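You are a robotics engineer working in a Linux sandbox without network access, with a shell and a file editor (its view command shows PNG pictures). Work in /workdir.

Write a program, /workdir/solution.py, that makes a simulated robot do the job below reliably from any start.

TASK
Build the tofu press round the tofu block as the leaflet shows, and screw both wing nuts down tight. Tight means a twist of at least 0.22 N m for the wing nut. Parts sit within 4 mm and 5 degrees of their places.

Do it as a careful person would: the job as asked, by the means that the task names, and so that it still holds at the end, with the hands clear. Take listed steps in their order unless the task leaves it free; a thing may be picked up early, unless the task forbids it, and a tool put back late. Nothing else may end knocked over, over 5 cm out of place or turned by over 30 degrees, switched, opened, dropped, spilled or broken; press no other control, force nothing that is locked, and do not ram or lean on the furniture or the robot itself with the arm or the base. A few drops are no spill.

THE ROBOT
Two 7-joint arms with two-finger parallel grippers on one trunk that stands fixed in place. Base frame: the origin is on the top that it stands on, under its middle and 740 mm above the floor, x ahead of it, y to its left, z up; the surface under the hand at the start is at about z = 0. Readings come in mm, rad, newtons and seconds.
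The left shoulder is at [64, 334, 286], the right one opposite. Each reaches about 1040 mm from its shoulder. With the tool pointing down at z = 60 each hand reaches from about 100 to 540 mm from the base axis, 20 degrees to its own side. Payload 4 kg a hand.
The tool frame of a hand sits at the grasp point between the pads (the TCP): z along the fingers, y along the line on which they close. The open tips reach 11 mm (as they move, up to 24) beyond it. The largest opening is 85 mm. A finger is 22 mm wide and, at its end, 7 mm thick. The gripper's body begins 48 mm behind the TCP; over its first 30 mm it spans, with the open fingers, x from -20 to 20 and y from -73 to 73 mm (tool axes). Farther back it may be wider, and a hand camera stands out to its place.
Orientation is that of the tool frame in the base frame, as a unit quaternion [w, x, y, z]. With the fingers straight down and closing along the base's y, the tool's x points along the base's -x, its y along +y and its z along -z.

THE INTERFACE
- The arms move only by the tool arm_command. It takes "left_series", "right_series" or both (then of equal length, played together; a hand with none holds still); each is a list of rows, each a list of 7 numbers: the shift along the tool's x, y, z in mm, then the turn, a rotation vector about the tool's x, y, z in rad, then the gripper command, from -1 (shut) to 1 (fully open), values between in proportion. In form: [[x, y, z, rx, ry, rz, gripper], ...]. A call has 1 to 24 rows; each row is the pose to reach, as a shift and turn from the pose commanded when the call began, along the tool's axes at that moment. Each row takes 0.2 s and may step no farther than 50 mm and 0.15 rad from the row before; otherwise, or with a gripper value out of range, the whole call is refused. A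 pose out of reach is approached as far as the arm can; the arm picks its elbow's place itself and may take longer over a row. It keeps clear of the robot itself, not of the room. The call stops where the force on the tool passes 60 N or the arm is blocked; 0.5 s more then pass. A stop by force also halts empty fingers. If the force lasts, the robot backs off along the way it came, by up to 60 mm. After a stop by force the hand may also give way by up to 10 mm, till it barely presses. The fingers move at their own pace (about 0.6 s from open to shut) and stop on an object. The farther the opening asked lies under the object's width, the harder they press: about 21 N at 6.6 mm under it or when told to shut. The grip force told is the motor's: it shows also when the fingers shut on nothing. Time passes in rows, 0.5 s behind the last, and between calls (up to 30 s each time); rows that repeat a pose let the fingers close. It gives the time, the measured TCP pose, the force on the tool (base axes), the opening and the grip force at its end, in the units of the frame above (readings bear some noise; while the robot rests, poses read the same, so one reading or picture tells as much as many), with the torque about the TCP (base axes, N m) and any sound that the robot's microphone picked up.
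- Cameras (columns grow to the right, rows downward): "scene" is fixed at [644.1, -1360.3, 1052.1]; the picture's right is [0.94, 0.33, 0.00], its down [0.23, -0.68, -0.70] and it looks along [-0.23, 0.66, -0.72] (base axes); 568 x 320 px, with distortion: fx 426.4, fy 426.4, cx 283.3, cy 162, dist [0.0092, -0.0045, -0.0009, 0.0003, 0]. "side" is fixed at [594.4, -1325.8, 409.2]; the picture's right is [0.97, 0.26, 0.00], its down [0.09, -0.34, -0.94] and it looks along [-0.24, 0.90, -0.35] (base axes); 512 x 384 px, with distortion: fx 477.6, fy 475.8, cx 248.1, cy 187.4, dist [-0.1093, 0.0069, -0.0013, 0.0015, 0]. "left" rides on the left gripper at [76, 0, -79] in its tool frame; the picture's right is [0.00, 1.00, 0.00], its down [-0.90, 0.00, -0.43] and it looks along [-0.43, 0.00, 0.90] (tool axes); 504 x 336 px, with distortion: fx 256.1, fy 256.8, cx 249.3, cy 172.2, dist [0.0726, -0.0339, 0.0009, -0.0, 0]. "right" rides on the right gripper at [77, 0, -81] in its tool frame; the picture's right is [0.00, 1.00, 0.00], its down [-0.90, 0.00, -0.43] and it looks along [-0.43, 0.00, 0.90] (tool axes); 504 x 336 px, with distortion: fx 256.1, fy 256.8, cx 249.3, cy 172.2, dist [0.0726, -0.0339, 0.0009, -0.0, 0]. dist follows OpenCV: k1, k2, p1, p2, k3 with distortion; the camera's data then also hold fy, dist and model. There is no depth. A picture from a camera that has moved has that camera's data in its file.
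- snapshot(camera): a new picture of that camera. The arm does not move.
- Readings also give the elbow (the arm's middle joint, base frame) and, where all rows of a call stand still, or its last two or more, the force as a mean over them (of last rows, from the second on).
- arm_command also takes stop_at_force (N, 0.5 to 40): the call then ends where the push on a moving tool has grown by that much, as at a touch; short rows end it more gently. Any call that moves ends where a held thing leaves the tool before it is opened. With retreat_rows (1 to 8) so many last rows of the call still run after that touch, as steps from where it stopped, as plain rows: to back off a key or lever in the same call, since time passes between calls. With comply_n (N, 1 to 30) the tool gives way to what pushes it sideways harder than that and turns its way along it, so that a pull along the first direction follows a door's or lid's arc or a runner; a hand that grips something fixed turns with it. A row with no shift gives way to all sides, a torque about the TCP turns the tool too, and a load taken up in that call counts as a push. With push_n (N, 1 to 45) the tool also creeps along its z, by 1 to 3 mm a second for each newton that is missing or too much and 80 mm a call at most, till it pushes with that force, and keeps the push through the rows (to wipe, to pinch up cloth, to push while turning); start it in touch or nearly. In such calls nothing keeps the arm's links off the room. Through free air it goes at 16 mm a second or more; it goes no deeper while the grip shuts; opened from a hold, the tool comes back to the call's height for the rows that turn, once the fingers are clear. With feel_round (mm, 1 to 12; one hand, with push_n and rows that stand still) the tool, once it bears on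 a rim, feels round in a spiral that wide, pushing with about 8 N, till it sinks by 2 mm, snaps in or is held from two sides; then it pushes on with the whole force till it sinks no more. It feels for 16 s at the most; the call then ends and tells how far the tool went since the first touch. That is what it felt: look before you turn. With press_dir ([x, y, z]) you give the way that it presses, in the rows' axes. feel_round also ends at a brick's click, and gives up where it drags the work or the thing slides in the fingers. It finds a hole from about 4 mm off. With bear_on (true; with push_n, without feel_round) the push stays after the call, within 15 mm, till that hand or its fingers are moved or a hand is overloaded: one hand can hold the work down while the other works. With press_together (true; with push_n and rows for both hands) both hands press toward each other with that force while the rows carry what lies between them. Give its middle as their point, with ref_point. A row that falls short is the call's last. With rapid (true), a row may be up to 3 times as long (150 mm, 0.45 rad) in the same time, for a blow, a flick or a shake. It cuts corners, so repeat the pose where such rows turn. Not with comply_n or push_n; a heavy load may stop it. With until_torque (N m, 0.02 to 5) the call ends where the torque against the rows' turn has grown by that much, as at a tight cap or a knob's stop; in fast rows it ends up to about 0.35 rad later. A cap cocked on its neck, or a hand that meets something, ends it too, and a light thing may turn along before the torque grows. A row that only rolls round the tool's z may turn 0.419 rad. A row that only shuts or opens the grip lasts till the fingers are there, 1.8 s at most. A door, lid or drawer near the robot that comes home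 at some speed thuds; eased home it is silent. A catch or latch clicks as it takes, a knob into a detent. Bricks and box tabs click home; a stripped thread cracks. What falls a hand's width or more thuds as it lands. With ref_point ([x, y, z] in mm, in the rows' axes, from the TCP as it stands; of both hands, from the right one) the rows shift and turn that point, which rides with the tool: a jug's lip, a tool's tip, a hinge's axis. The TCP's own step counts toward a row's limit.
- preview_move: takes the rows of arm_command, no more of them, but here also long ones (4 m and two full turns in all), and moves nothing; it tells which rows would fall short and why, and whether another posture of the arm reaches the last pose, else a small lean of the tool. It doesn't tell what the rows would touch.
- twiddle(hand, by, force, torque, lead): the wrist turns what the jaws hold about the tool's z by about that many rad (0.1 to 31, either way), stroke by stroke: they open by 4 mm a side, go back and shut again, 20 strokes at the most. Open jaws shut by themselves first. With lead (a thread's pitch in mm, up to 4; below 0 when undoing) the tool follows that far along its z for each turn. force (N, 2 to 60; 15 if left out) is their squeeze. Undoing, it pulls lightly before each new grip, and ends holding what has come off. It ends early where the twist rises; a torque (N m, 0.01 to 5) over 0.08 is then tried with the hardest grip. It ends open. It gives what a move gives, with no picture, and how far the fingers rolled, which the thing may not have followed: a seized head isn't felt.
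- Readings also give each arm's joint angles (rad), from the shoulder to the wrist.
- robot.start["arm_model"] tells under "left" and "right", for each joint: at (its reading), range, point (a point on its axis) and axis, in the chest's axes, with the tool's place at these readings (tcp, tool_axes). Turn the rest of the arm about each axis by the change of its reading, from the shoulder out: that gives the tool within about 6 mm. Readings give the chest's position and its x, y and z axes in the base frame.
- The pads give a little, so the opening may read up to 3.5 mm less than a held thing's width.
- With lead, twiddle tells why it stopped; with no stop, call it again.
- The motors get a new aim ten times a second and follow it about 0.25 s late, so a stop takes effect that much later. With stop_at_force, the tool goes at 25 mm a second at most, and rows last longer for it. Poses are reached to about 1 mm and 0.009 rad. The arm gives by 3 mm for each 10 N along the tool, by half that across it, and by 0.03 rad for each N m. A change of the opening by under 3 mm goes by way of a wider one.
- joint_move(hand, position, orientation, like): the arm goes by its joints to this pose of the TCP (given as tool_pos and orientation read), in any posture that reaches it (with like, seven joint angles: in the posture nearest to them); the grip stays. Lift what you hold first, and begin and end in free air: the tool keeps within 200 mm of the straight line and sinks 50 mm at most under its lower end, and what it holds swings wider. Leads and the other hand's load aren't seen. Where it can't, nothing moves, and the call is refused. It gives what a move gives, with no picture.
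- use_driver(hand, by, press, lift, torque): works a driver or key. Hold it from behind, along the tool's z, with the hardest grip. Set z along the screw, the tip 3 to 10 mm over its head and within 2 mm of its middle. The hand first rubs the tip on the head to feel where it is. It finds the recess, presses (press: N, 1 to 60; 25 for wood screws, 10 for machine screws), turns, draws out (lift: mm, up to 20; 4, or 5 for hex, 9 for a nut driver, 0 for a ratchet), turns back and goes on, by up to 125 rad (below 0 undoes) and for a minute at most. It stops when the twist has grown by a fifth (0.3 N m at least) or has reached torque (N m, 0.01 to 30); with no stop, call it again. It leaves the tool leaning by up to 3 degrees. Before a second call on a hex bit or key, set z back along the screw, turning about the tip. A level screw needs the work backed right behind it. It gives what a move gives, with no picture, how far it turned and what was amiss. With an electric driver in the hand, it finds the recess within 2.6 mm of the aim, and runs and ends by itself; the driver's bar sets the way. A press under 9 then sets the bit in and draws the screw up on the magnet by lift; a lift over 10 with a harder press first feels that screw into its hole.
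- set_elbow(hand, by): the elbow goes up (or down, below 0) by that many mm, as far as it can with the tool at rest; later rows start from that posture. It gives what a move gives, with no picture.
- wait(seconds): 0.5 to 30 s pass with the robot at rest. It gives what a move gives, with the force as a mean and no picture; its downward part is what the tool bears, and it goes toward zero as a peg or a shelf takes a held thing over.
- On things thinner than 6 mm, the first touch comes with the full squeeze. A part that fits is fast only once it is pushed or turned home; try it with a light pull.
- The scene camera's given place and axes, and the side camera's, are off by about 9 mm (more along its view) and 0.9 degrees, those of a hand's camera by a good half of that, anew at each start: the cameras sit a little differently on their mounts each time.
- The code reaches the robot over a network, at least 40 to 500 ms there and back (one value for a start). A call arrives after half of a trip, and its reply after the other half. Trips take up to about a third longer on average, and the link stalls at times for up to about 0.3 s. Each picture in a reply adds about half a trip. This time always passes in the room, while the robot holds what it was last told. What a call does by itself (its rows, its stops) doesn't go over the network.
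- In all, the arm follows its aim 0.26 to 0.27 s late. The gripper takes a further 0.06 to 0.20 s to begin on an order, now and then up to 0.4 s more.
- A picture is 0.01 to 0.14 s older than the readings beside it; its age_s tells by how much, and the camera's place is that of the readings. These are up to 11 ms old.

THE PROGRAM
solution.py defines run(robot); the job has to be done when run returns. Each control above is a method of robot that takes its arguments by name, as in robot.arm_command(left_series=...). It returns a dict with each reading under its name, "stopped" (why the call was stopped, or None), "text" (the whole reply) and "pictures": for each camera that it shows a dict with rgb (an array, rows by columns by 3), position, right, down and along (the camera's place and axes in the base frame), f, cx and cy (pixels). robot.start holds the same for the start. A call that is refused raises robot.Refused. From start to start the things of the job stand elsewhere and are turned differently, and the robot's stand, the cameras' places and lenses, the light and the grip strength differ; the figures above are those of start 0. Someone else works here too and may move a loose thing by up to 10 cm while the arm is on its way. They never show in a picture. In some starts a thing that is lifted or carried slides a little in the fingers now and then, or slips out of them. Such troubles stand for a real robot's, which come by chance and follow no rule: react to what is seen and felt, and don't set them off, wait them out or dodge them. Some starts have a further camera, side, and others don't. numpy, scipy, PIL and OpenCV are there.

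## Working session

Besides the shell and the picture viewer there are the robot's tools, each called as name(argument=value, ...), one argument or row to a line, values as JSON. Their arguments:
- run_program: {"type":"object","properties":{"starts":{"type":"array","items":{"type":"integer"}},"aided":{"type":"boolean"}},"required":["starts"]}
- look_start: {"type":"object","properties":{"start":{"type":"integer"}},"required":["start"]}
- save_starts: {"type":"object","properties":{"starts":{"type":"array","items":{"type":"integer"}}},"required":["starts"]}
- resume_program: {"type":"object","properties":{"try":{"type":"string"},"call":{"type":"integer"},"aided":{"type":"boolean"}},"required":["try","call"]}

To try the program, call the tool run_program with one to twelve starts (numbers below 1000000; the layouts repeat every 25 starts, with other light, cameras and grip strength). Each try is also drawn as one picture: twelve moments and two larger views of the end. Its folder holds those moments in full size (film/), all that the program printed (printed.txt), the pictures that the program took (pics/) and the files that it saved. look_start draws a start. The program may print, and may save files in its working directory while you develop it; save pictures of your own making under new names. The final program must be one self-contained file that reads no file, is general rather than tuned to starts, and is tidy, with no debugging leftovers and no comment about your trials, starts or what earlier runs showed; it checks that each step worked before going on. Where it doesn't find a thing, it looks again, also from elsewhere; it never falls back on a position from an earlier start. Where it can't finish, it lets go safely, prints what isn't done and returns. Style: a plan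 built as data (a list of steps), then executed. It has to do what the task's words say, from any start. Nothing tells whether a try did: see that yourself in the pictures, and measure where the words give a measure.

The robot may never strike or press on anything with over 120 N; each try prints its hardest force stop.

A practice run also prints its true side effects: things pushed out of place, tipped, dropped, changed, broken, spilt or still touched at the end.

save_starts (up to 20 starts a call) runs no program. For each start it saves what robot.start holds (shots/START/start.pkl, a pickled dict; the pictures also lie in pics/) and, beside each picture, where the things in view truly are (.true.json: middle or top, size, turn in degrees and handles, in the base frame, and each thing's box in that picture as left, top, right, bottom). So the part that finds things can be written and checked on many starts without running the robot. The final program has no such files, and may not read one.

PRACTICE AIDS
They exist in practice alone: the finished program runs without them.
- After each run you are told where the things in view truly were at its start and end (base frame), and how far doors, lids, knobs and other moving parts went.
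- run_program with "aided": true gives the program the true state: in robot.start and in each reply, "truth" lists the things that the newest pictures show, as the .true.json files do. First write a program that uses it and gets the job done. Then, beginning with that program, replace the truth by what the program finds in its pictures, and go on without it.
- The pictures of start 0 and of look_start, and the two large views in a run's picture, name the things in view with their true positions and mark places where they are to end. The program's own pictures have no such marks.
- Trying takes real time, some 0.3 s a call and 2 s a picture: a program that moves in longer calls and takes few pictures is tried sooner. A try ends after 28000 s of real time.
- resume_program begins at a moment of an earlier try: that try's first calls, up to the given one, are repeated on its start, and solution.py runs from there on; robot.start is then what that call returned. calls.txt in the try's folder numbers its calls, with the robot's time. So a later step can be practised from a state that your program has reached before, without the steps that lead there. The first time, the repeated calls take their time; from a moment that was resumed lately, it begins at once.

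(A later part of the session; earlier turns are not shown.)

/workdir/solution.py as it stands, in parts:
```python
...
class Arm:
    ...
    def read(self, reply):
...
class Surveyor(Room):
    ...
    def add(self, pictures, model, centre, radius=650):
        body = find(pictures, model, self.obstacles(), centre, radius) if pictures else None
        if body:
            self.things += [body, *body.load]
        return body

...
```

```bash
cd /workdir && sed -n 1660,2018p solution.py
```

```text
        near = arm.picture()
        if not self.shows(near, body, body.pose):
            raise Trouble(f"the {body.model.name} does not show under the hand")
        fit([far, near], [body], self.obstacles())
        arm.line(body.pose @ grasp.tool, 5, stop_at_force=TOUCH)
        if distance(arm.pose, body.pose @ grasp.tool) > 3:
            raise Trouble(f"the fingers did not get down beside the {body.model.name}")
        arm.fingers(width - grasp.hold.squeeze)
        miss = inverse(arm.pose) @ body.pose @ grasp.tool
        grip = motion(miss[:3, 3] * (1, 0, 1), turn_of(miss) * (0, 1, 0)) @ inverse(grasp.carried)
        felt = (width + arm.width) / 2 < arm.opening < width + 3 + 0.4 * distance(grasp.tool, grasp.carried)
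        if not (felt and self.shows(arm.picture(), body, arm.pose @ grip, body.pose)):
            arm.fingers(width + FINGER_ROOM)
            raise Trouble(f"the fingers did not close properly on the {body.model.name}")
        self.attempt = [self.thwarted.pop(), (arm, grasp.goal @ grasp.carried)]
        self.stand.load = [board for board in self.stand.load if board is not body]
        self.origin, self.first_grip = body.pose, grip
        arm.held, arm.grip, arm.clasp = body, grip, arm.opening
        arm.line(raised(arm.aim, HOVER), 8)
        return grasp

    def check_grip(self, arm):
        """See, against two backgrounds, how far the held part has slid and swung in the fingers. Gives a picture."""
        body, here, hand = arm.held, arm.aim, hand_spheres(round(arm.opening), 16.0)
        sides = [raised(here @ frame(x), 15) for x in (-8, 8)]
        arm.line(max(sides, key=lambda pose: clearance(placed(pose, hand), self.obstacles(body), 30)))
        aside = arm.picture()
        arm.line(here)
        picture = arm.picture()
        aside.given, aside.tool = picture.given, picture.tool
        body.pose = pose_in_hand([aside, picture], body.model, self.first_grip)
        arm.grip = inverse(arm.pose) @ body.pose
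        return picture

    @staticmethod
    def let_go(arm):
        body, arm.held = arm.held, None
        arm.fingers(arm.opening + FINGER_ROOM)
        arm.line(drawn_back(arm.aim, HOVER), 8)
        return body

    def put_down(self, arm, place):
        """Set the held part down outside the press."""
        self.travel(arm, tool_for(arm, place, z=HOVER))
        self.check_grip(arm)
        in_slot = arm.held.model in (LONG, SHORT) and 3 < place[2, 3] < 10
        if not lower_in(arm, place, 10 * in_slot, 1.5):
            arm.line(tool_for(arm, place), 3, stop_at_force=TOUCH)
        self.let_go(arm).pose = place

    def next_part(self, model, place):
        """The loose part of a kind that lies nearest to a place, any lost one having been found first."""
        def loose():
            return [body for body in self.things if body.model is model and (body.lost or body not in self.base.load)]

        def rank(body):
            way = apart(body.pose, place)
            return min(way, 60), self.tries[body] // 2, body in self.stand.load, way

        if not loose() and model in LOOSE_THINGS:
            self.search(model)
        for body in loose():
            if body.lost:
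                built = [part for part in self.base.load if not part.lost]
                self.recover(body, place)
                if self.base.load != built:
                    raise Trouble("a long side board has been upset")
        if not loose():
            raise Trouble(f"no {model.name} is to be seen")
        body = min(loose(), key=rank)
        self.tries[body] += 1
        return body

    def relay(self, body, grasp, place):
        """Set a part down where its grasp leads, and see how it comes to lie."""
        self.put_down(grasp.arm, grasp.goal)
        if tilt_of(grasp.goal) > 0.1:
            self.recover(body, place)

    def clear_press(self, chosen):
        """Take whatever lies loose on the press off it, but for the part that goes in next."""
        for body in self.things:
            over = (beyond(BASE.bounds, apply(inverse(self.base.pose), body.middle())[:, None]) < 0).all()
            loose = body.model in HOLDS and not body.lost and body not in self.base.load
            if over and loose and body is not chosen:
                self.relay(body, self.take(body, lambda: relay_grasp(self, body)), body.pose)

    def fit_part(self, step):
        """Take a part to its seat, by way of the table if need be, and see that it sits there. Gives the part."""
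        def direct():
            return best_grasp(self, body, ways_of(HOLDS[body.model]), goals, rise)

        def plan():
            return not keeled(body.pose) and direct() or relay_grasp(self, body, goals, rise) or direct()

        body = self.next_part(step.model, self.base.pose @ step.seat)
        self.clear_press(body)
        turns = np.arange(12) * np.pi / 6 if body.model is NUT else (0, np.pi)
        seats, rise = [step.seat @ frame(yaw=yaw) for yaw in turns], max(step.hover + 15, HOVER)
        for carries_left in range(6, -1, -1):
            goals = [self.base.pose @ seat for seat in seats]
            if sits_at(body, goals[0]):
                self.base.load.append(body)
                return body
            if not carries_left:
                raise Trouble(f"the {body.model.name} gets no nearer to its place")
            grasp = self.take(body, plan)
            seat = next((seat for seat, goal in zip(seats, goals) if goal is grasp.goal), None)
            if seat is None:
                self.relay(body, grasp, goals[0])
            else:
                self.put_in(grasp.arm, step, seat)
                self.check_seat(grasp.arm, body, seat)

    def put_in(self, arm, step, seat):
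        """Bring the held part over its seat, look at both, put it in and let go."""
        self.travel(arm, tool_for(arm, self.base.pose @ seat, z=step.hover))
        for spread in (1, 1, 2):
            picture = self.check_grip(arm)
            if not self.walls_stand([picture]):
                raise Trouble("a long side board has been upset")
            if not self.follow([picture], self.base):
                self.put_down(arm, self.origin)
                self.locate(arm, self.base)
                raise Trouble("the press has been moved")
            place = self.base.pose @ seat
            self.adjust(arm, tool_for(arm, place, z=step.hover))
            if step.insert(arm, place, step.entry, spread * step.play, seat):
                self.let_go(arm).pose = place
                return
            arm.line(raised(arm.aim, step.hover - proud(arm, place)), 4)
        raise Trouble(f"the {arm.held.model.name} does not go in")

    def check_seat(self, arm, body, seat):
        for heading in (None, yaw_of(self.base.pose) - 1, yaw_of(self.base.pose) - 2.2):
            picture = self.look(arm, body.middle(), CLOSE_LOOK, heading)
            self.follow([picture], self.base)
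            seen = best_fit([picture], body, self.obstacles(), [self.base.pose @ seat], ON_TABLE)
            if seen > CLEARLY and sits_at(body, self.base.pose @ seat):
                return
            body.pose = self.base.pose @ seat
        body.lost = True
        raise Trouble(f"the {body.model.name} does not sit in its place")

    def fork_for(self, nut):
        """An arm that can spin its fingers round a nut, and its most upright pose there with the wrist wound back."""
        choices = []
        for arm, lean, swerve in product(self.arms, np.arange(0, 0.3, 0.03), (0, -1.5, 1.5, np.pi)):
            outward = nut.pose[:3, 3] - arm.chain.shoulder
            heading = np.arctan2(outward[1], outward[0])
            tips = frame(*nut.pose[:3, 3] + (0, 0, 7), heading + swerve) @ motion(rotation=(0, -lean, 0))
            pose = tips @ FINGERS_DOWN @ frame(z=-tip_reach(FORK), yaw=swerve + np.pi / 2)
            angles = arm.chain.solve(pose)
            if angles is not None:
                choices.append((lean + 0.1 * (not arm.mount.known), arm, pose @ frame(yaw=angles[6] - WOUND_BACK)))
        obstacles = [body for body in self.obstacles() if body is not self.base and body not in self.base.load]
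        for _, arm, pose in sorted(choices, key=lambda choice: choice[0]):
            swept = [placed(pose @ frame(yaw=roll), hand_spheres(FORK_OPEN, 16.0)) for roll in np.arange(0, 5, 0.4)]
            if arm.chain.solve(raised(pose, 30)) is not None and clearance(np.vstack(swept), obstacles, 12) >= 12:
                return arm, pose
        raise Trouble("no hand has room to turn the wing nut")

    def screw_down(self, step):
        """Spin a nut down its rod with the fingers astride its hub, then pull it tight. Gives the nut."""
        nut = min(self.base.load, key=lambda part: apart(part.pose, self.base.pose @ step.seat))
        arm = self.trusted(self.fork_for(nut)[0])
        self.follow([self.look(arm, nut.middle(), CLOSE_LOOK)], self.base)
        nut.pose = frame(*(self.base.pose @ step.seat)[:2, 3], nut.pose[2, 3], yaw_of(nut.pose))
        arm, fork = self.fork_for(nut)
        roll = (yaw_of(fork) - yaw_of(nut.pose) - np.pi / 2) % np.pi
        arm.fingers(FORK_OPEN)
        self.travel(arm, raised(fork @ frame(yaw=roll), 30))
        if not arm.line(fork @ frame(yaw=roll), 4, stop_at_force=TOUCH):
            nut.lost = True
            raise Trouble("the fingers did not get down beside the wing nut")
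        for _ in range(24):
            arm.fingers(FORK)
            if arm.opening > FORK + 8:
                roll = (roll + np.pi / 2) % np.pi
            elif drive(arm, fork):
                break
            else:
                sunk = min(PITCH / 2, nut.pose[2, 3] - BAR_TOP)
                roll, fork, nut.pose = 0, raised(fork, -sunk), raised(nut.pose, -sunk)
            arm.fingers(FORK_OPEN)
            arm.roll(roll - rolled(arm, fork))
            arm.line(fork @ frame(yaw=roll))
        else:
            nut.lost = True
            raise Trouble("the wing nut does not come tight")
        wings = yaw_of(inverse(self.base.pose) @ arm.pose) + np.pi / 2 + 0.7
        arm.fingers(FORK_OPEN)
        arm.line(raised(arm.aim, 30), 8)
        if nut.pose[2, 3] > BAR_TOP + 4:
            raise Trouble("the wing nut jams before it is down")
        self.check_seat(arm, nut, step.seat @ frame(yaw=wings))
        return nut

    def vary(self, failures):
        """Go about a step with other grasps and from other views once it has failed more than once."""
        self.veer = 0.7 * max(failures - 1, 0)
        self.thwarted += self.attempt * (failures > 1)
        self.attempt = []

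    def back_off(self):
        """Put back whatever a hand holds, or else set it down where it is, and lift the hands clear."""
        for arm in self.arms:
            with suppress(Trouble):
                if arm.held:
                    self.thwarted += self.attempt
                    self.put_down(arm, self.origin)
            with suppress(Trouble):
                if arm.held:
                    arm.line(raised(arm.aim, -arm.held.pose[2, 3]), 5, stop_at_force=TOUCH)
                    self.let_go(arm).lost = True
            with suppress(Trouble):
                if arm.pose[2, 3] < CRUISE + HOVER:
                    arm.line(drawn_back(arm.aim, HOVER), 8)

    def stand_clear(self, _):
        for arm in self.arms:
            self.park(arm)


def pose_in_hand(pictures, model, grip):
    """Where a part is that was gripped so; it counts as moved in the fingers only if that shows much better."""
    def outcome(play, shoves, pitches, slides=(0, 3, 6, 10)):
        guesses = [pads @ motion((x, 0, -slide), (0, pitch, 0)) @ inverse(pads) @ expected
                   for x, pitch, slide in product(shoves, pitches, slides)]
        return best_fit(pictures, body, [], guesses, play, inverse(expected) @ pads), body.pose

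    tool = pictures[-1].tool
    expected, pads = tool @ grip, frame(*apply(tool, (0, 0, 12)), np.arctan2(-tool[0, 1], tool[1, 1]))
    body, swings = Body(model, expected), (0, -0.04, 0.04, -0.1, 0.1)
    unmoved, fast = outcome(HELD_FAST, [0], [0], [0])
    seen, slid = outcome(SLIDING, [0], swings) if unmoved < 0.83 else (unmoved, fast)
    if max(seen, unmoved) < 0.68:
        for mishap in ((SLIDING, [0], (-0.17, 0.17)), (SHOVED, (-2, 2, -5, 5), swings)):
            clear, pose = outcome(*mishap)
            if clear > 0.85:
                return pose
    return slid if seen > max(unmoved + 0.17, 0.6) else fast if unmoved > 0.5 else expected


def sits_at(body, place):
    """Whether a part is in a place; a nut is so anywhere on the thread, however turned."""
    miss = inverse(place) @ body.pose
    if body.model is NUT:
        return norm(miss[:2, 3]) < 2.8 and abs(miss[2, 3]) < 10 and tilt_of(miss) < 0.05
    slack = 2.0 if body.model is LONG else 2.8
    return norm(miss[:3, 3]) < slack and np.hypot(wrap(yaw_of(miss), np.pi), tilt_of(miss)) < 0.05


def tool_for(arm, place, x=0.0, y=0.0, z=0.0):
    """The tool's pose that puts the held part beside a place and above it."""
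    return raised(place @ frame(x, y), z) @ inverse(arm.grip)


def proud(arm, place):
    return (arm.pose @ arm.grip)[2, 3] - place[2, 3]


def lower_in(arm, place, entry, play, seat=None):
    """Lower the held part; where it meets a rim at the height `entry`, lift it and try a little to the side."""
    if not arm.line(tool_for(arm, place, z=entry + 4), 4, stop_at_force=3) and proud(arm, place) > entry + 5:
        return False
    for x, y in play * NUDGES:
        arm.line(tool_for(arm, place, x, y, entry + 4), stop_at_force=TOUCH)
        arm.line(tool_for(arm, place, x, y, max(entry - 6, -3)), 1, stop_at_force=2.5)
        if 1.5 < proud(arm, place) < entry - 3:
            arm.line(tool_for(arm, place, x / 2, y / 2, -3), 3, stop_at_force=6)
        if proud(arm, place) < (np.clip(entry / 2, 2.5, 5) if entry else 4):
            return True
        arm.line(tool_for(arm, place, x, y, entry + 4), 4)
    return False


def rolled(arm, fork):
    return (yaw_of(inverse(fork) @ arm.aim) + 0.5) % (2 * np.pi) - 0.5


def drive(arm, fork):
    """Turn a nut through one stroke, and on in small steps once it bites. Tells whether it is tight."""
    for _ in range(4):
        if arm.roll(STROKE - rolled(arm, fork), until_torque=0.15):
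            break
        twists = [arm.moment[2]]
        while rolled(arm, fork) < STROKE + 0.8 and (len(twists) < 9 or np.mean(twists[-3:]) > 0.06):
            arm.play([arm.aim @ frame(yaw=0.04)] * 3)
            twists.append(arm.moment[2])
            if min(twists[-2:]) > TIGHT:
                return True
    return False


def slot_in(arm, place, entry, play, seat):
    """Set one corner of a long board into its groove, slide it to the walls and lower the rest."""
    ahead, outward = np.sign(seat[0, 0]), np.sign(seat[1, 1] * seat[1, 3])
    corner = motion((82 * ahead, 6 * outward, 0))
    poses = [arm.aim]
    for x, y, z, roll, pitch, rows in CORNER_FIRST:
        lean = motion((ahead * x, outward * y, z), (0, ahead * pitch, 0)) @ motion(rotation=(-outward * roll, 0, 0))
        goal = tool_for(arm, place @ corner @ lean @ inverse(corner))
        poses += [between(poses[-1], goal, (row + 1) / rows) for row in range(rows)]
    arm.play(poses[1:] + [tool_for(arm, place, ahead * play, 0, 0.5)], stop_at_force=10)
    arm.press([arm.aim] * 6, 6)
    return proud(arm, place) < entry / 2 and norm(turn_of(inverse(place) @ arm.held.pose)) < 0.05


# -------------------------------------------------------------------- plan

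# For a part: its seat in the base's frame, how far above that it meets what guides it, how far above
# it is held for a last look, how far aside it tries again, and the way it is put in.
Step = namedtuple("Step", "title skill model seat entry hover play insert", defaults=(None,) * 5 + (lower_in,))
ACROSS = np.pi / 2
ATTEMPTS = 10

PLAN = [
    Step("find the parts", Builder.survey),
    Step("set the drain board on the dowels", Builder.fit_part, DRAIN, frame(z=22), 9, 30, 1.5),
    Step("lay the tofu on the drain board", Builder.fit_part, TOFU, frame(z=38), 0, 25, 0),
    Step("stand the far long board in its groove", Builder.fit_part, LONG, frame(0, 36, 16), 6, 45, 0.7, slot_in),
    Step("stand the near long board in its groove", Builder.fit_part, LONG, frame(0, -36, 16), 6, 45, 0.7, slot_in),
    Step("slot the first short board over them", Builder.fit_part, SHORT, frame(61, 0, 22, ACROSS), 34, 84, 0.8),
    Step("slot the second short board over them", Builder.fit_part, SHORT, frame(-61, 0, 22, ACROSS), 34, 84, 0.8),
    Step("lay the lid on the tofu", Builder.fit_part, LID, frame(z=74), 16, 40, 1.0),
    Step("slide the cross bar over the rods", Builder.fit_part, BAR, frame(z=114), 28, 52, 1.8),
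    Step("put the first wing nut on its rod", Builder.fit_part, NUT, frame(ROD_X, 0, THREAD_START), 4.5, 30, 1.2),
    Step("screw the first wing nut down tight", Builder.screw_down, NUT, frame(ROD_X, 0, BAR_TOP)),
    Step("put the second wing nut on its rod", Builder.fit_part, NUT, frame(-ROD_X, 0, THREAD_START), 4.5, 30, 1.2),
    Step("screw the second wing nut down tight", Builder.screw_down, NUT, frame(-ROD_X, 0, BAR_TOP)),
    Step("take the hands away", Builder.stand_clear),
]


def steps_left(builder, done):
    """The steps not done yet, and those whose part has left its place since."""
    for title in [title for title, part in done.items() if part and (part.lost or part not in builder.base.load)]:
        del done[title]
    return [step for step in PLAN if step.title not in done]


def run(robot):
    builder, done, failures = Builder(robot), {}, Counter()
    while (left := steps_left(builder, done)) and failures[left[0].title] < ATTEMPTS:
        step = left[0]
        builder.vary(failures[step.title])
        try:
            done[step.title] = step.skill(builder, step)
        except (Trouble, ArithmeticError, LookupError, ValueError, cv2.error) as trouble:
            print(f"{step.title}: {trouble}")
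            failures[step.title] += 1
            builder.back_off()
    if left:
        with suppress(Trouble):
            builder.stand_clear(left[-1])
        print("Not done:", "; ".join(step.title for step in left))
    else:
        print("The press is built and both wing nuts are tight.")
```

```bash
cd /workdir && python3 - <<'E'
import ast,re,collections
src=open('solution.py').read()
t=ast.parse(src)
words=collections.Counter(re.findall(r'[A-Za-z_]\w*',src))
names=set()
for n in ast.walk(t):
    if isinstance(n,(ast.FunctionDef,ast.ClassDef)): names.add(n.name)
    if isinstance(n,ast.Name) and isinstance(n.ctx,ast.Store): names.add(n.id)
    if isinstance(n,ast.Attribute) and isinstance(n.ctx,ast.Store): names.add(n.attr)
    if isinstance(n,ast.alias): names.add(n.asname or n.name)
print([n for n in names if words[n]<2])
E
grep -n -i 'truth\|aided\|start [0-9]\|run [0-9]\|trial' solution.py; md5sum solution.py; cp solution.py dev/final_v10.py
```

```text
['run']
9f6eba3643264703d1eb9e8f731de6f8  solution.py
```

run_program(
  starts=[900,901,903,904,905,906,907,908,913,914,916,921],
)

```text
start 900: the program ran to its end; ended at 1128 s after 502 calls; force stops 0; side effects: none; picture: runs/039_start900/film.png
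truly, at the start (base frame, mm): drain board middle [204.0, -39.0, 8.0], turned 50.0 degrees; tofu block middle [688.0, -701.0, 18.0], turned -149.0 degrees; long side board middle [517.0, -470.0, 43.0], turned 34.0 degrees; long side board middle [557.0, -443.0, 43.0], turned 34.0 degrees; short end board middle [438.0, -524.0, 40.0], turned 34.0 degrees; short end board middle [478.0, -497.0, 40.0], turned 34.0 degrees; pressing lid middle [234.0, -399.0, 20.0], turned -134.0 degrees; cross bar middle [239.0, -148.0, 8.0], turned 49.0 degrees; wing nut middle [247.0, -495.0, 11.0], turned -133.0 degrees; wing nut middle [132.0, -150.0, 11.0], turned -13.0 degrees; tofu press leaflet middle [465.0, 0.0, 133.0], turned -45.0 degrees; board stand middle [498.0, -483.0, 8.0], turned -56.0 degrees; oblong saucer middle [619.0, -604.0, 5.0], turned 45.0 degrees; press base middle [368.0, -269.0, 71.0], turned -45.0 degrees
truly, at the end (base frame, mm): drain board middle [367.0, -269.0, 30.0], turned -46.0 degrees; tofu block middle [366.0, -270.0, 56.0], turned -46.0 degrees; long side board middle [341.0, -293.0, 53.0], turned 44.0 degrees; long side board middle [392.0, -243.0, 53.0], turned 44.0 degrees; short end board middle [324.0, -224.0, 56.0], turned 134.0 degrees; short end board middle [410.0, -312.0, 56.0], turned -46.0 degrees; pressing lid middle [366.0, -268.0, 94.0], turned -46.0 degrees; cross bar middle [367.0, -269.0, 122.0], turned -46.0 degrees; wing nut middle [436.0, -340.0, 140.0], turned -134.0 degrees; wing nut middle [298.0, -198.0, 140.0], turned -75.0 degrees
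The press is built and both wing nuts are tight.

start 901: the program ran to its end; ended at 1189 s after 570 calls; force stops 0; side effects: none; picture: runs/039_start901/film.png
truly, at the start (base frame, mm): drain board middle [276.0, 12.0, 8.0], turned -154.0 degrees; tofu block middle [631.0, -668.0, 18.0], turned 43.0 degrees; long side board middle [582.0, -382.0, 43.0], turned 48.0 degrees; long side board middle [614.0, -346.0, 43.0], turned 48.0 degrees; short end board middle [517.0, -452.0, 40.0], turned 48.0 degrees; short end board middle [550.0, -417.0, 40.0], turned 48.0 degrees; pressing lid middle [232.0, -302.0, 20.0], turned 48.0 degrees; cross bar middle [274.0, -129.0, 8.0], turned 50.0 degrees; wing nut middle [285.0, -406.0, 11.0], turned -89.0 degrees; wing nut middle [174.0, -262.0, 11.0], turned -119.0 degrees; press base middle [403.0, -233.0, 71.0], turned -45.0 degrees; oblong saucer middle [528.0, -675.0, 5.0], turned 80.0 degrees; tofu press leaflet middle [656.0, -128.0, 133.0], turned -50.0 degrees; board stand middle [566.0, -399.0, 8.0], turned -42.0 degrees
truly, at the end (base frame, mm): drain board middle [402.0, -233.0, 30.0], turned 135.0 degrees; tofu block middle [403.0, -232.0, 56.0], turned 135.0 degrees; long side board middle [376.0, -258.0, 53.0], turned 45.0 degrees; long side board middle [427.0, -208.0, 53.0], turned 45.0 degrees; short end board middle [359.0, -189.0, 56.0], turned 135.0 degrees; short end board middle [445.0, -276.0, 56.0], turned -45.0 degrees; pressing lid middle [402.0, -233.0, 94.0], turned 135.0 degrees; cross bar middle [402.0, -232.0, 122.0], turned -46.0 degrees; wing nut middle [472.0, -304.0, 140.0], turned -161.0 degrees; wing nut middle [333.0, -163.0, 140.0], turned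 -163.0 degrees
The press is built and both wing nuts are tight.

start 903: the program ran to its end; ended at 1312 s after 517 calls; force stops 0; side effects: none; picture: runs/039_start903/film.png
truly, at the start (base frame, mm): drain board middle [180.0, 66.0, 8.0], turned -83.0 degrees; tofu block middle [549.0, -578.0, 22.0], turned 64.0 degrees; long side board middle [487.0, -340.0, 43.0], turned 48.0 degrees; long side board middle [519.0, -305.0, 43.0], turned 48.0 degrees; short end board middle [422.0, -411.0, 40.0], turned 48.0 degrees; short end board middle [455.0, -376.0, 40.0], turned 48.0 degrees; pressing lid middle [225.0, -473.0, 20.0], turned 113.0 degrees; cross bar middle [31.0, -179.0, 8.0], turned -162.0 degrees; wing nut middle [153.0, -300.0, 11.0], turned -137.0 degrees; wing nut middle [528.0, -194.0, 11.0], turned 18.0 degrees; press base middle [332.0, -163.0, 71.0], turned -45.0 degrees; tofu press leaflet middle [579.0, 2.0, 133.0], turned -47.0 degrees; board stand middle [471.0, -358.0, 8.0], turned -42.0 degrees; oblong saucer middle [549.0, -578.0, 5.0], turned 67.0 degrees
truly, at the end (base frame, mm): drain board middle [332.0, -163.0, 30.0], turned -46.0 degrees; tofu block middle [332.0, -163.0, 56.0], turned 135.0 degrees; long side board middle [306.0, -189.0, 53.0], turned 44.0 degrees; long side board middle [358.0, -139.0, 53.0], turned 44.0 degrees; short end board middle [290.0, -120.0, 56.0], turned 134.0 degrees; short end board middle [374.0, -208.0, 56.0], turned -46.0 degrees; pressing lid middle [331.0, -164.0, 94.0], turned 134.0 degrees; cross bar middle [332.0, -165.0, 122.0], turned 134.0 degrees; wing nut middle [263.0, -93.0, 140.0], turned -162.0 degrees; wing nut middle [401.0, -234.0, 140.0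], turned -103.0 degrees
The press is built and both wing nuts are tight.

start 904: the program ran to its end; ended at 1154 s after 525 calls; force stops 0; side effects: none; picture: runs/039_start904/film.png
truly, at the start (base frame, mm): drain board middle [399.0, 252.0, 8.0], turned 120.0 degrees; tofu block middle [544.0, -383.0, 18.0], turned 67.0 degrees; long side board middle [342.0, -337.0, 43.0], turned -1.0 degrees; long side board middle [390.0, -338.0, 43.0], turned -1.0 degrees; short end board middle [246.0, -335.0, 40.0], turned -1.0 degrees; short end board middle [294.0, -336.0, 40.0], turned -1.0 degrees; pressing lid middle [248.0, -124.0, 20.0], turned -89.0 degrees; cross bar middle [296.0, 114.0, 8.0], turned 2.0 degrees; wing nut middle [120.0, 9.0, 11.0], turned -170.0 degrees; wing nut middle [171.0, -293.0, 11.0], turned 131.0 degrees; press base middle [370.0, -100.0, 71.0], turned -90.0 degrees; tofu press leaflet middle [584.0, -25.0, 133.0], turned -91.0 degrees; board stand middle [318.0, -336.0, 8.0], turned -91.0 degrees; oblong saucer middle [310.0, -515.0, 5.0], turned 0.0 degrees
truly, at the end (base frame, mm): drain board middle [370.0, -101.0, 30.0], turned 90.0 degrees; tofu block middle [369.0, -100.0, 56.0], turned 90.0 degrees; long side board middle [333.0, -100.0, 53.0], turned 0.0 degrees; long side board middle [405.0, -100.0, 53.0], turned 0.0 degrees; short end board middle [369.0, -38.0, 56.0], turned 90.0 degrees; short end board middle [369.0, -161.0, 56.0], turned 90.0 degrees; pressing lid middle [369.0, -98.0, 94.0], turned -90.0 degrees; cross bar middle [369.0, -100.0, 122.0], turned -90.0 degrees; wing nut middle [370.0, -1.0, 140.0], turned 93.0 degrees; wing nut middle [370.0, -199.0, 140.0],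 turned 64.0 degrees
put the second wing nut on its rod: the wing nut does not show under the hand
The press is built and both wing nuts are tight.

start 905: the program ran to its end; ended at 1121 s after 481 calls; force stops 0; side effects: none; picture: runs/039_start905/film.png
truly, at the start (base frame, mm): drain board middle [349.0, 323.0, 8.0], turned 21.0 degrees; tofu block middle [280.0, -441.0, 22.0], turned -7.0 degrees; long side board middle [337.0, -242.0, 43.0], turned -4.0 degrees; long side board middle [385.0, -245.0, 43.0], turned -4.0 degrees; short end board middle [241.0, -236.0, 40.0], turned -4.0 degrees; short end board middle [289.0, -239.0, 40.0], turned -4.0 degrees; pressing lid middle [246.0, -17.0, 20.0], turned -93.0 degrees; cross bar middle [118.0, 85.0, 8.0], turned 179.0 degrees; wing nut middle [128.0, -78.0, 11.0], turned 153.0 degrees; wing nut middle [489.0, -28.0, 11.0], turned 112.0 degrees; board stand middle [313.0, -240.0, 8.0], turned -94.0 degrees; press base middle [370.0, 0.0, 71.0], turned -90.0 degrees; oblong saucer middle [280.0, -441.0, 5.0], turned -4.0 degrees; tofu press leaflet middle [632.0, -27.0, 133.0], turned -86.0 degrees
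truly, at the end (base frame, mm): drain board middle [370.0, 0.0, 30.0], turned -90.0 degrees; tofu block middle [370.0, 0.0, 56.0], turned 90.0 degrees; long side board middle [333.0, 1.0, 53.0], turned 0.0 degrees; long side board middle [405.0, 1.0, 53.0], turned 0.0 degrees; short end board middle [369.0, 62.0, 56.0], turned -90.0 degrees; short end board middle [369.0, -61.0, 56.0], turned -90.0 degrees; pressing lid middle [369.0, 2.0, 94.0], turned -90.0 degrees; cross bar middle [369.0, 1.0, 122.0], turned 90.0 degrees; wing nut middle [370.0, 99.0, 140.0], turned 152.0 degrees; wing nut middle [369.0, -99.0, 140.0], turned 3.0 degrees
The press is built and both wing nuts are tight.

start 906: the program ran to its end; ended at 1032 s after 472 calls; force stops 0; side effects: none; picture: runs/039_start906/film.png
truly, at the start (base frame, mm): drain board middle [425.0, 310.0, 8.0], turned -147.0 degrees; tofu block middle [427.0, -437.0, 22.0], turned 19.0 degrees; long side board middle [335.0, -244.0, 43.0], turned -4.0 degrees; long side board middle [383.0, -248.0, 43.0], turned -4.0 degrees; short end board middle [239.0, -238.0, 40.0], turned -4.0 degrees; short end board middle [287.0, -241.0, 40.0], turned -4.0 degrees; pressing lid middle [233.0, -65.0, 20.0], turned 89.0 degrees; cross bar middle [348.0, 192.0, 8.0], turned -7.0 degrees; wing nut middle [107.0, 11.0, 11.0], turned -21.0 degrees; wing nut middle [78.0, 65.0, 11.0], turned -164.0 degrees; press base middle [370.0, 0.0, 71.0], turned -90.0 degrees; tofu press leaflet middle [633.0, -106.0, 133.0], turned -93.0 degrees; board stand middle [311.0, -243.0, 8.0], turned -94.0 degrees; oblong saucer middle [427.0, -437.0, 5.0], turned 22.0 degrees
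truly, at the end (base frame, mm): drain board middle [370.0, 0.0, 30.0], turned 90.0 degrees; tofu block middle [370.0, 1.0, 56.0], turned 90.0 degrees; long side board middle [334.0, -1.0, 53.0], turned 0.0 degrees; long side board middle [406.0, 0.0, 53.0], turned 0.0 degrees; short end board middle [369.0, 61.0, 56.0], turned -90.0 degrees; short end board middle [370.0, -61.0, 56.0], turned -90.0 degrees; pressing lid middle [370.0, 0.0, 94.0], turned 90.0 degrees; cross bar middle [370.0, 0.0, 122.0], turned -90.0 degrees; wing nut middle [370.0, -99.0, 140.0], turned 94.0 degrees; wing nut middle [370.0, 99.0, 140.0], turned -176.0 degrees
The press is built and both wing nuts are tight.

start 907: the program ran to its end; ended at 1135 s after 506 calls; force stops 0; side effects: none; picture: runs/039_start907/film.png
truly, at the start (base frame, mm): drain board middle [126.0, -66.0, 8.0], turned -173.0 degrees; tofu block middle [706.0, -523.0, 22.0], turned 44.0 degrees; long side board middle [608.0, -382.0, 43.0], turned 45.0 degrees; long side board middle [642.0, -348.0, 43.0], turned 45.0 degrees; short end board middle [540.0, -450.0, 40.0], turned 45.0 degrees; short end board middle [574.0, -416.0, 40.0], turned 45.0 degrees; pressing lid middle [383.0, -572.0, 20.0], turned 119.0 degrees; cross bar middle [253.0, -130.0, 8.0], turned 45.0 degrees; wing nut middle [242.0, 7.0, 11.0], turned 122.0 degrees; wing nut middle [293.0, -386.0, 11.0], turned 92.0 degrees; tofu press leaflet middle [624.0, -45.0, 133.0], turned -52.0 degrees; board stand middle [591.0, -399.0, 8.0], turned -45.0 degrees; press base middle [438.0, -198.0, 71.0], turned -45.0 degrees; oblong saucer middle [706.0, -523.0, 5.0], turned 47.0 degrees
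truly, at the end (base frame, mm): drain board middle [438.0, -198.0, 30.0], turned 135.0 degrees; tofu block middle [438.0, -198.0, 56.0], turned 135.0 degrees; long side board middle [412.0, -223.0, 53.0], turned 45.0 degrees; long side board middle [463.0, -172.0, 53.0], turned 45.0 degrees; short end board middle [394.0, -155.0, 56.0], turned 135.0 degrees; short end board middle [481.0, -242.0, 56.0], turned 135.0 degrees; pressing lid middle [437.0, -197.0, 94.0], turned 135.0 degrees; cross bar middle [437.0, -198.0, 122.0], turned -45.0 degrees; wing nut middle [368.0, -128.0, 140.0], turned 79.0 degrees; wing nut middle [508.0, -268.0, 140.0], turned 48.0 degrees
The press is built and both wing nuts are tight.

start 908: the program ran to its end; ended at 799 s after 241 calls; force stops 0; side effects: none; picture: runs/039_start908/film.png
truly, at the start (base frame, mm): drain board middle [112.0, 78.0, 8.0], turned -74.0 degrees; tofu block middle [394.0, -510.0, 18.0], turned -50.0 degrees; long side board middle [560.0, -271.0, 43.0], turned 55.0 degrees; long side board middle [588.0, -231.0, 43.0], turned 55.0 degrees; short end board middle [505.0, -349.0, 40.0], turned 55.0 degrees; short end board middle [533.0, -310.0, 40.0], turned 55.0 degrees; pressing lid middle [268.0, -361.0, 20.0], turned -59.0 degrees; cross bar middle [200.0, -25.0, 8.0], turned 44.0 degrees; wing nut middle [176.0, -143.0, 11.0], turned 9.0 degrees; wing nut middle [288.0, -243.0, 11.0], turned -89.0 degrees; tofu press leaflet middle [527.0, 92.0, 133.0], turned -37.0 degrees; press base middle [368.0, -127.0, 71.0], turned -45.0 degrees; oblong saucer middle [619.0, -463.0, 5.0], turned 45.0 degrees; board stand middle [547.0, -290.0, 8.0], turned -35.0 degrees
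truly, at the end (base frame, mm): drain board middle [367.0, -127.0, 30.0], turned -45.0 degrees; tofu block middle [389.0, -382.0, 26.0], turned -49.0 degrees; long side board middle [560.0, -271.0, 43.0], turned 55.0 degrees; long side board middle [588.0, -231.0, 43.0], turned 55.0 degrees; short end board middle [505.0, -349.0, 40.0], turned 55.0 degrees; short end board middle [533.0, -310.0, 40.0], turned 55.0 degrees; pressing lid middle [268.0, -361.0, 20.0], turned -59.0 degrees; cross bar middle [200.0, -25.0, 8.0], turned 44.0 degrees; wing nut middle [176.0, -143.0, 11.0], turned 9.0 degrees; wing nut middle [288.0, -243.0, 11.0], turned -89.0 degrees
lay the tofu on the drain board: the tofu block slipped out of the fingers
lay the tofu on the drain board: the tofu block does not show under the hand
lay the tofu on the drain board: the tofu block does not show under the hand
lay the tofu on the drain board: the fingers did not close properly on the tofu block
lay the tofu on the drain board: the fingers did not close properly on the tofu block
lay the tofu on the drain board: the fingers did not close properly on the tofu block
lay the tofu on the drain board: the fingers did not close properly on the tofu block
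lay the tofu on the drain board: the fingers did not close properly on the tofu block
lay the tofu on the drain board: the fingers did not close properly on the tofu block
lay the tofu on the drain board: the fingers did not close properly on the tofu block
Not done: lay the tofu on the drain board; stand the far long board in its groove; stand the near long board in its groove; slot the first short board over them; slot the second short board over them; lay the lid on the tofu; slide the cross bar over the rods; put the first wing nut on its rod; screw the first wing nut down tight; put the second wing nut on its rod; screw the second wing nut down tight; take the hands away

start 913: the program ran to its end; ended at 1353 s after 537 calls; force stops 0; side effects: none; picture: runs/039_start913/film.png
truly, at the start (base frame, mm): drain board middle [390.0, 306.0, 8.0], turned -19.0 degrees; tofu block middle [394.0, -435.0, 22.0], turned -9.0 degrees; long side board middle [302.0, -254.0, 43.0], turned 0.0 degrees; long side board middle [350.0, -254.0, 43.0], turned 0.0 degrees; short end board middle [206.0, -254.0, 40.0], turned 0.0 degrees; short end board middle [254.0, -254.0, 40.0], turned 0.0 degrees; pressing lid middle [141.0, 50.0, 20.0], turned 159.0 degrees; cross bar middle [340.0, 180.0, 8.0], turned 2.0 degrees; wing nut middle [280.0, 280.0, 11.0], turned 129.0 degrees; wing nut middle [240.0, 83.0, 11.0], turned 113.0 degrees; tofu press leaflet middle [586.0, -67.0, 133.0], turned -94.0 degrees; press base middle [370.0, 0.0, 71.0], turned -90.0 degrees; board stand middle [278.0, -254.0, 8.0], turned -90.0 degrees
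truly, at the end (base frame, mm): drain board middle [370.0, 0.0, 30.0], turned -90.0 degrees; tofu block middle [370.0, 2.0, 56.0], turned 91.0 degrees; long side board middle [333.0, -1.0, 53.0], turned 0.0 degrees; long side board middle [405.0, 0.0, 53.0], turned 0.0 degrees; short end board middle [368.0, 61.0, 56.0], turned 91.0 degrees; short end board middle [369.0, -61.0, 56.0], turned -90.0 degrees; pressing lid middle [370.0, 1.0, 94.0], turned 90.0 degrees; cross bar middle [370.0, 0.0, 122.0], turned -90.0 degrees; wing nut middle [369.0, 99.0, 140.0], turned 92.0 degrees; wing nut middle [370.0, -99.0, 140.0], turned 63.0 degrees
lay the lid on the tofu: the pressing lid slipped out of the fingers
put the second wing nut on its rod: the wing nut does not show under the hand
The press is built and both wing nuts are tight.

start 914: the program ran to its end; ended at 1323 s after 526 calls; force stops 0; side effects: none; picture: runs/039_start914/film.png
truly, at the start (base frame, mm): drain board middle [188.0, -28.0, 8.0], turned -61.0 degrees; tofu block middle [365.0, -532.0, 18.0], turned -58.0 degrees; long side board middle [589.0, -396.0, 43.0], turned 42.0 degrees; long side board middle [625.0, -364.0, 43.0], turned 42.0 degrees; short end board middle [517.0, -460.0, 40.0], turned 42.0 degrees; short end board middle [553.0, -428.0, 40.0], turned 42.0 degrees; pressing lid middle [391.0, -316.0, 20.0], turned -47.0 degrees; cross bar middle [151.0, -142.0, 8.0], turned -28.0 degrees; wing nut middle [285.0, -409.0, 11.0], turned 103.0 degrees; wing nut middle [328.0, -33.0, 11.0], turned -37.0 degrees; tofu press leaflet middle [547.0, 54.0, 133.0], turned -34.0 degrees; press base middle [438.0, -198.0, 71.0], turned -45.0 degrees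; board stand middle [571.0, -412.0, 8.0], turned -48.0 degrees; oblong saucer middle [689.0, -534.0, 5.0], turned 45.0 degrees
truly, at the end (base frame, mm): drain board middle [439.0, -198.0, 30.0], turned -45.0 degrees; tofu block middle [438.0, -198.0, 56.0], turned -45.0 degrees; long side board middle [413.0, -224.0, 53.0], turned 45.0 degrees; long side board middle [464.0, -173.0, 53.0], turned 45.0 degrees; short end board middle [396.0, -155.0, 56.0], turned 135.0 degrees; short end board middle [481.0, -241.0, 56.0], turned 135.0 degrees; pressing lid middle [439.0, -198.0, 94.0], turned -45.0 degrees; cross bar middle [438.0, -198.0, 122.0], turned -45.0 degrees; wing nut middle [509.0, -268.0, 140.0], turned 78.0 degrees; wing nut middle [369.0, -128.0, 140.0], turned -130.0 degrees
set the drain board on the dowels: the drain board slipped out of the fingers
The press is built and both wing nuts are tight.

start 916: the program ran to its end; ended at 1283 s after 509 calls; force stops 0; side effects: none; picture: runs/039_start916/film.png
truly, at the start (base frame, mm): drain board middle [200.0, 125.0, 8.0], turned 149.0 degrees; tofu block middle [626.0, -504.0, 22.0], turned 46.0 degrees; long side board middle [526.0, -330.0, 43.0], turned 47.0 degrees; long side board middle [559.0, -295.0, 43.0], turned 47.0 degrees; short end board middle [461.0, -400.0, 40.0], turned 47.0 degrees; short end board middle [493.0, -365.0, 40.0], turned 47.0 degrees; pressing lid middle [258.0, -485.0, 20.0], turned 19.0 degrees; cross bar middle [208.0, -26.0, 8.0], turned 40.0 degrees; wing nut middle [181.0, -243.0, 11.0], turned 161.0 degrees; wing nut middle [187.0, -348.0, 11.0], turned -163.0 degrees; tofu press leaflet middle [567.0, -78.0, 133.0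], turned -40.0 degrees; oblong saucer middle [626.0, -504.0, 5.0], turned 49.0 degrees; board stand middle [510.0, -347.0, 8.0], turned -43.0 degrees; press base middle [332.0, -163.0, 71.0], turned -45.0 degrees
truly, at the end (base frame, mm): drain board middle [333.0, -162.0, 30.0], turned 135.0 degrees; tofu block middle [332.0, -161.0, 56.0], turned 134.0 degrees; long side board middle [307.0, -187.0, 53.0], turned 45.0 degrees; long side board middle [358.0, -137.0, 53.0], turned 45.0 degrees; short end board middle [290.0, -118.0, 56.0], turned 135.0 degrees; short end board middle [375.0, -205.0, 56.0], turned -45.0 degrees; pressing lid middle [332.0, -161.0, 94.0], turned -46.0 degrees; cross bar middle [333.0, -162.0, 122.0], turned -46.0 degrees; wing nut middle [402.0, -233.0, 140.0], turned 137.0 degrees; wing nut middle [263.0, -92.0, 140.0], turned 168.0 degrees
The press is built and both wing nuts are tight.

start 921: the program ran to its end; ended at 1260 s after 508 calls; force stops 0; side effects: none; picture: runs/039_start921/film.png
truly, at the start (base frame, mm): drain board middle [145.0, 116.0, 8.0], turned -3.0 degrees; tofu block middle [381.0, -432.0, 18.0], turned -32.0 degrees; long side board middle [546.0, -290.0, 43.0], turned 46.0 degrees; long side board middle [579.0, -255.0, 43.0], turned 46.0 degrees; short end board middle [479.0, -359.0, 40.0], turned 46.0 degrees; short end board middle [512.0, -324.0, 40.0], turned 46.0 degrees; pressing lid middle [275.0, -309.0, 20.0], turned 67.0 degrees; cross bar middle [194.0, -51.0, 8.0], turned -140.0 degrees; wing nut middle [208.0, -146.0, 11.0], turned -76.0 degrees; wing nut middle [135.0, -187.0, 11.0], turned -131.0 degrees; tofu press leaflet middle [579.0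, -30.0, 133.0], turned -48.0 degrees; press base middle [368.0, -127.0, 71.0], turned -45.0 degrees; oblong saucer middle [619.0, -463.0, 5.0], turned 45.0 degrees; board stand middle [529.0, -307.0, 8.0], turned -44.0 degrees
truly, at the end (base frame, mm): drain board middle [368.0, -127.0, 30.0], turned -45.0 degrees; tofu block middle [368.0, -127.0, 56.0], turned -45.0 degrees; long side board middle [342.0, -152.0, 53.0], turned 45.0 degrees; long side board middle [393.0, -101.0, 53.0], turned 45.0 degrees; short end board middle [324.0, -83.0, 56.0], turned -45.0 degrees; short end board middle [410.0, -170.0, 56.0], turned 135.0 degrees; pressing lid middle [367.0, -127.0, 94.0], turned -45.0 degrees; cross bar middle [368.0, -126.0, 122.0], turned 135.0 degrees; wing nut middle [437.0, -197.0, 140.0], turned -133.0 degrees; wing nut middle [298.0, -57.0, 140.0], turned -132.0 degrees
set the drain board on the dowels: the drain board does not show under the hand
The press is built and both wing nuts are tight.
```

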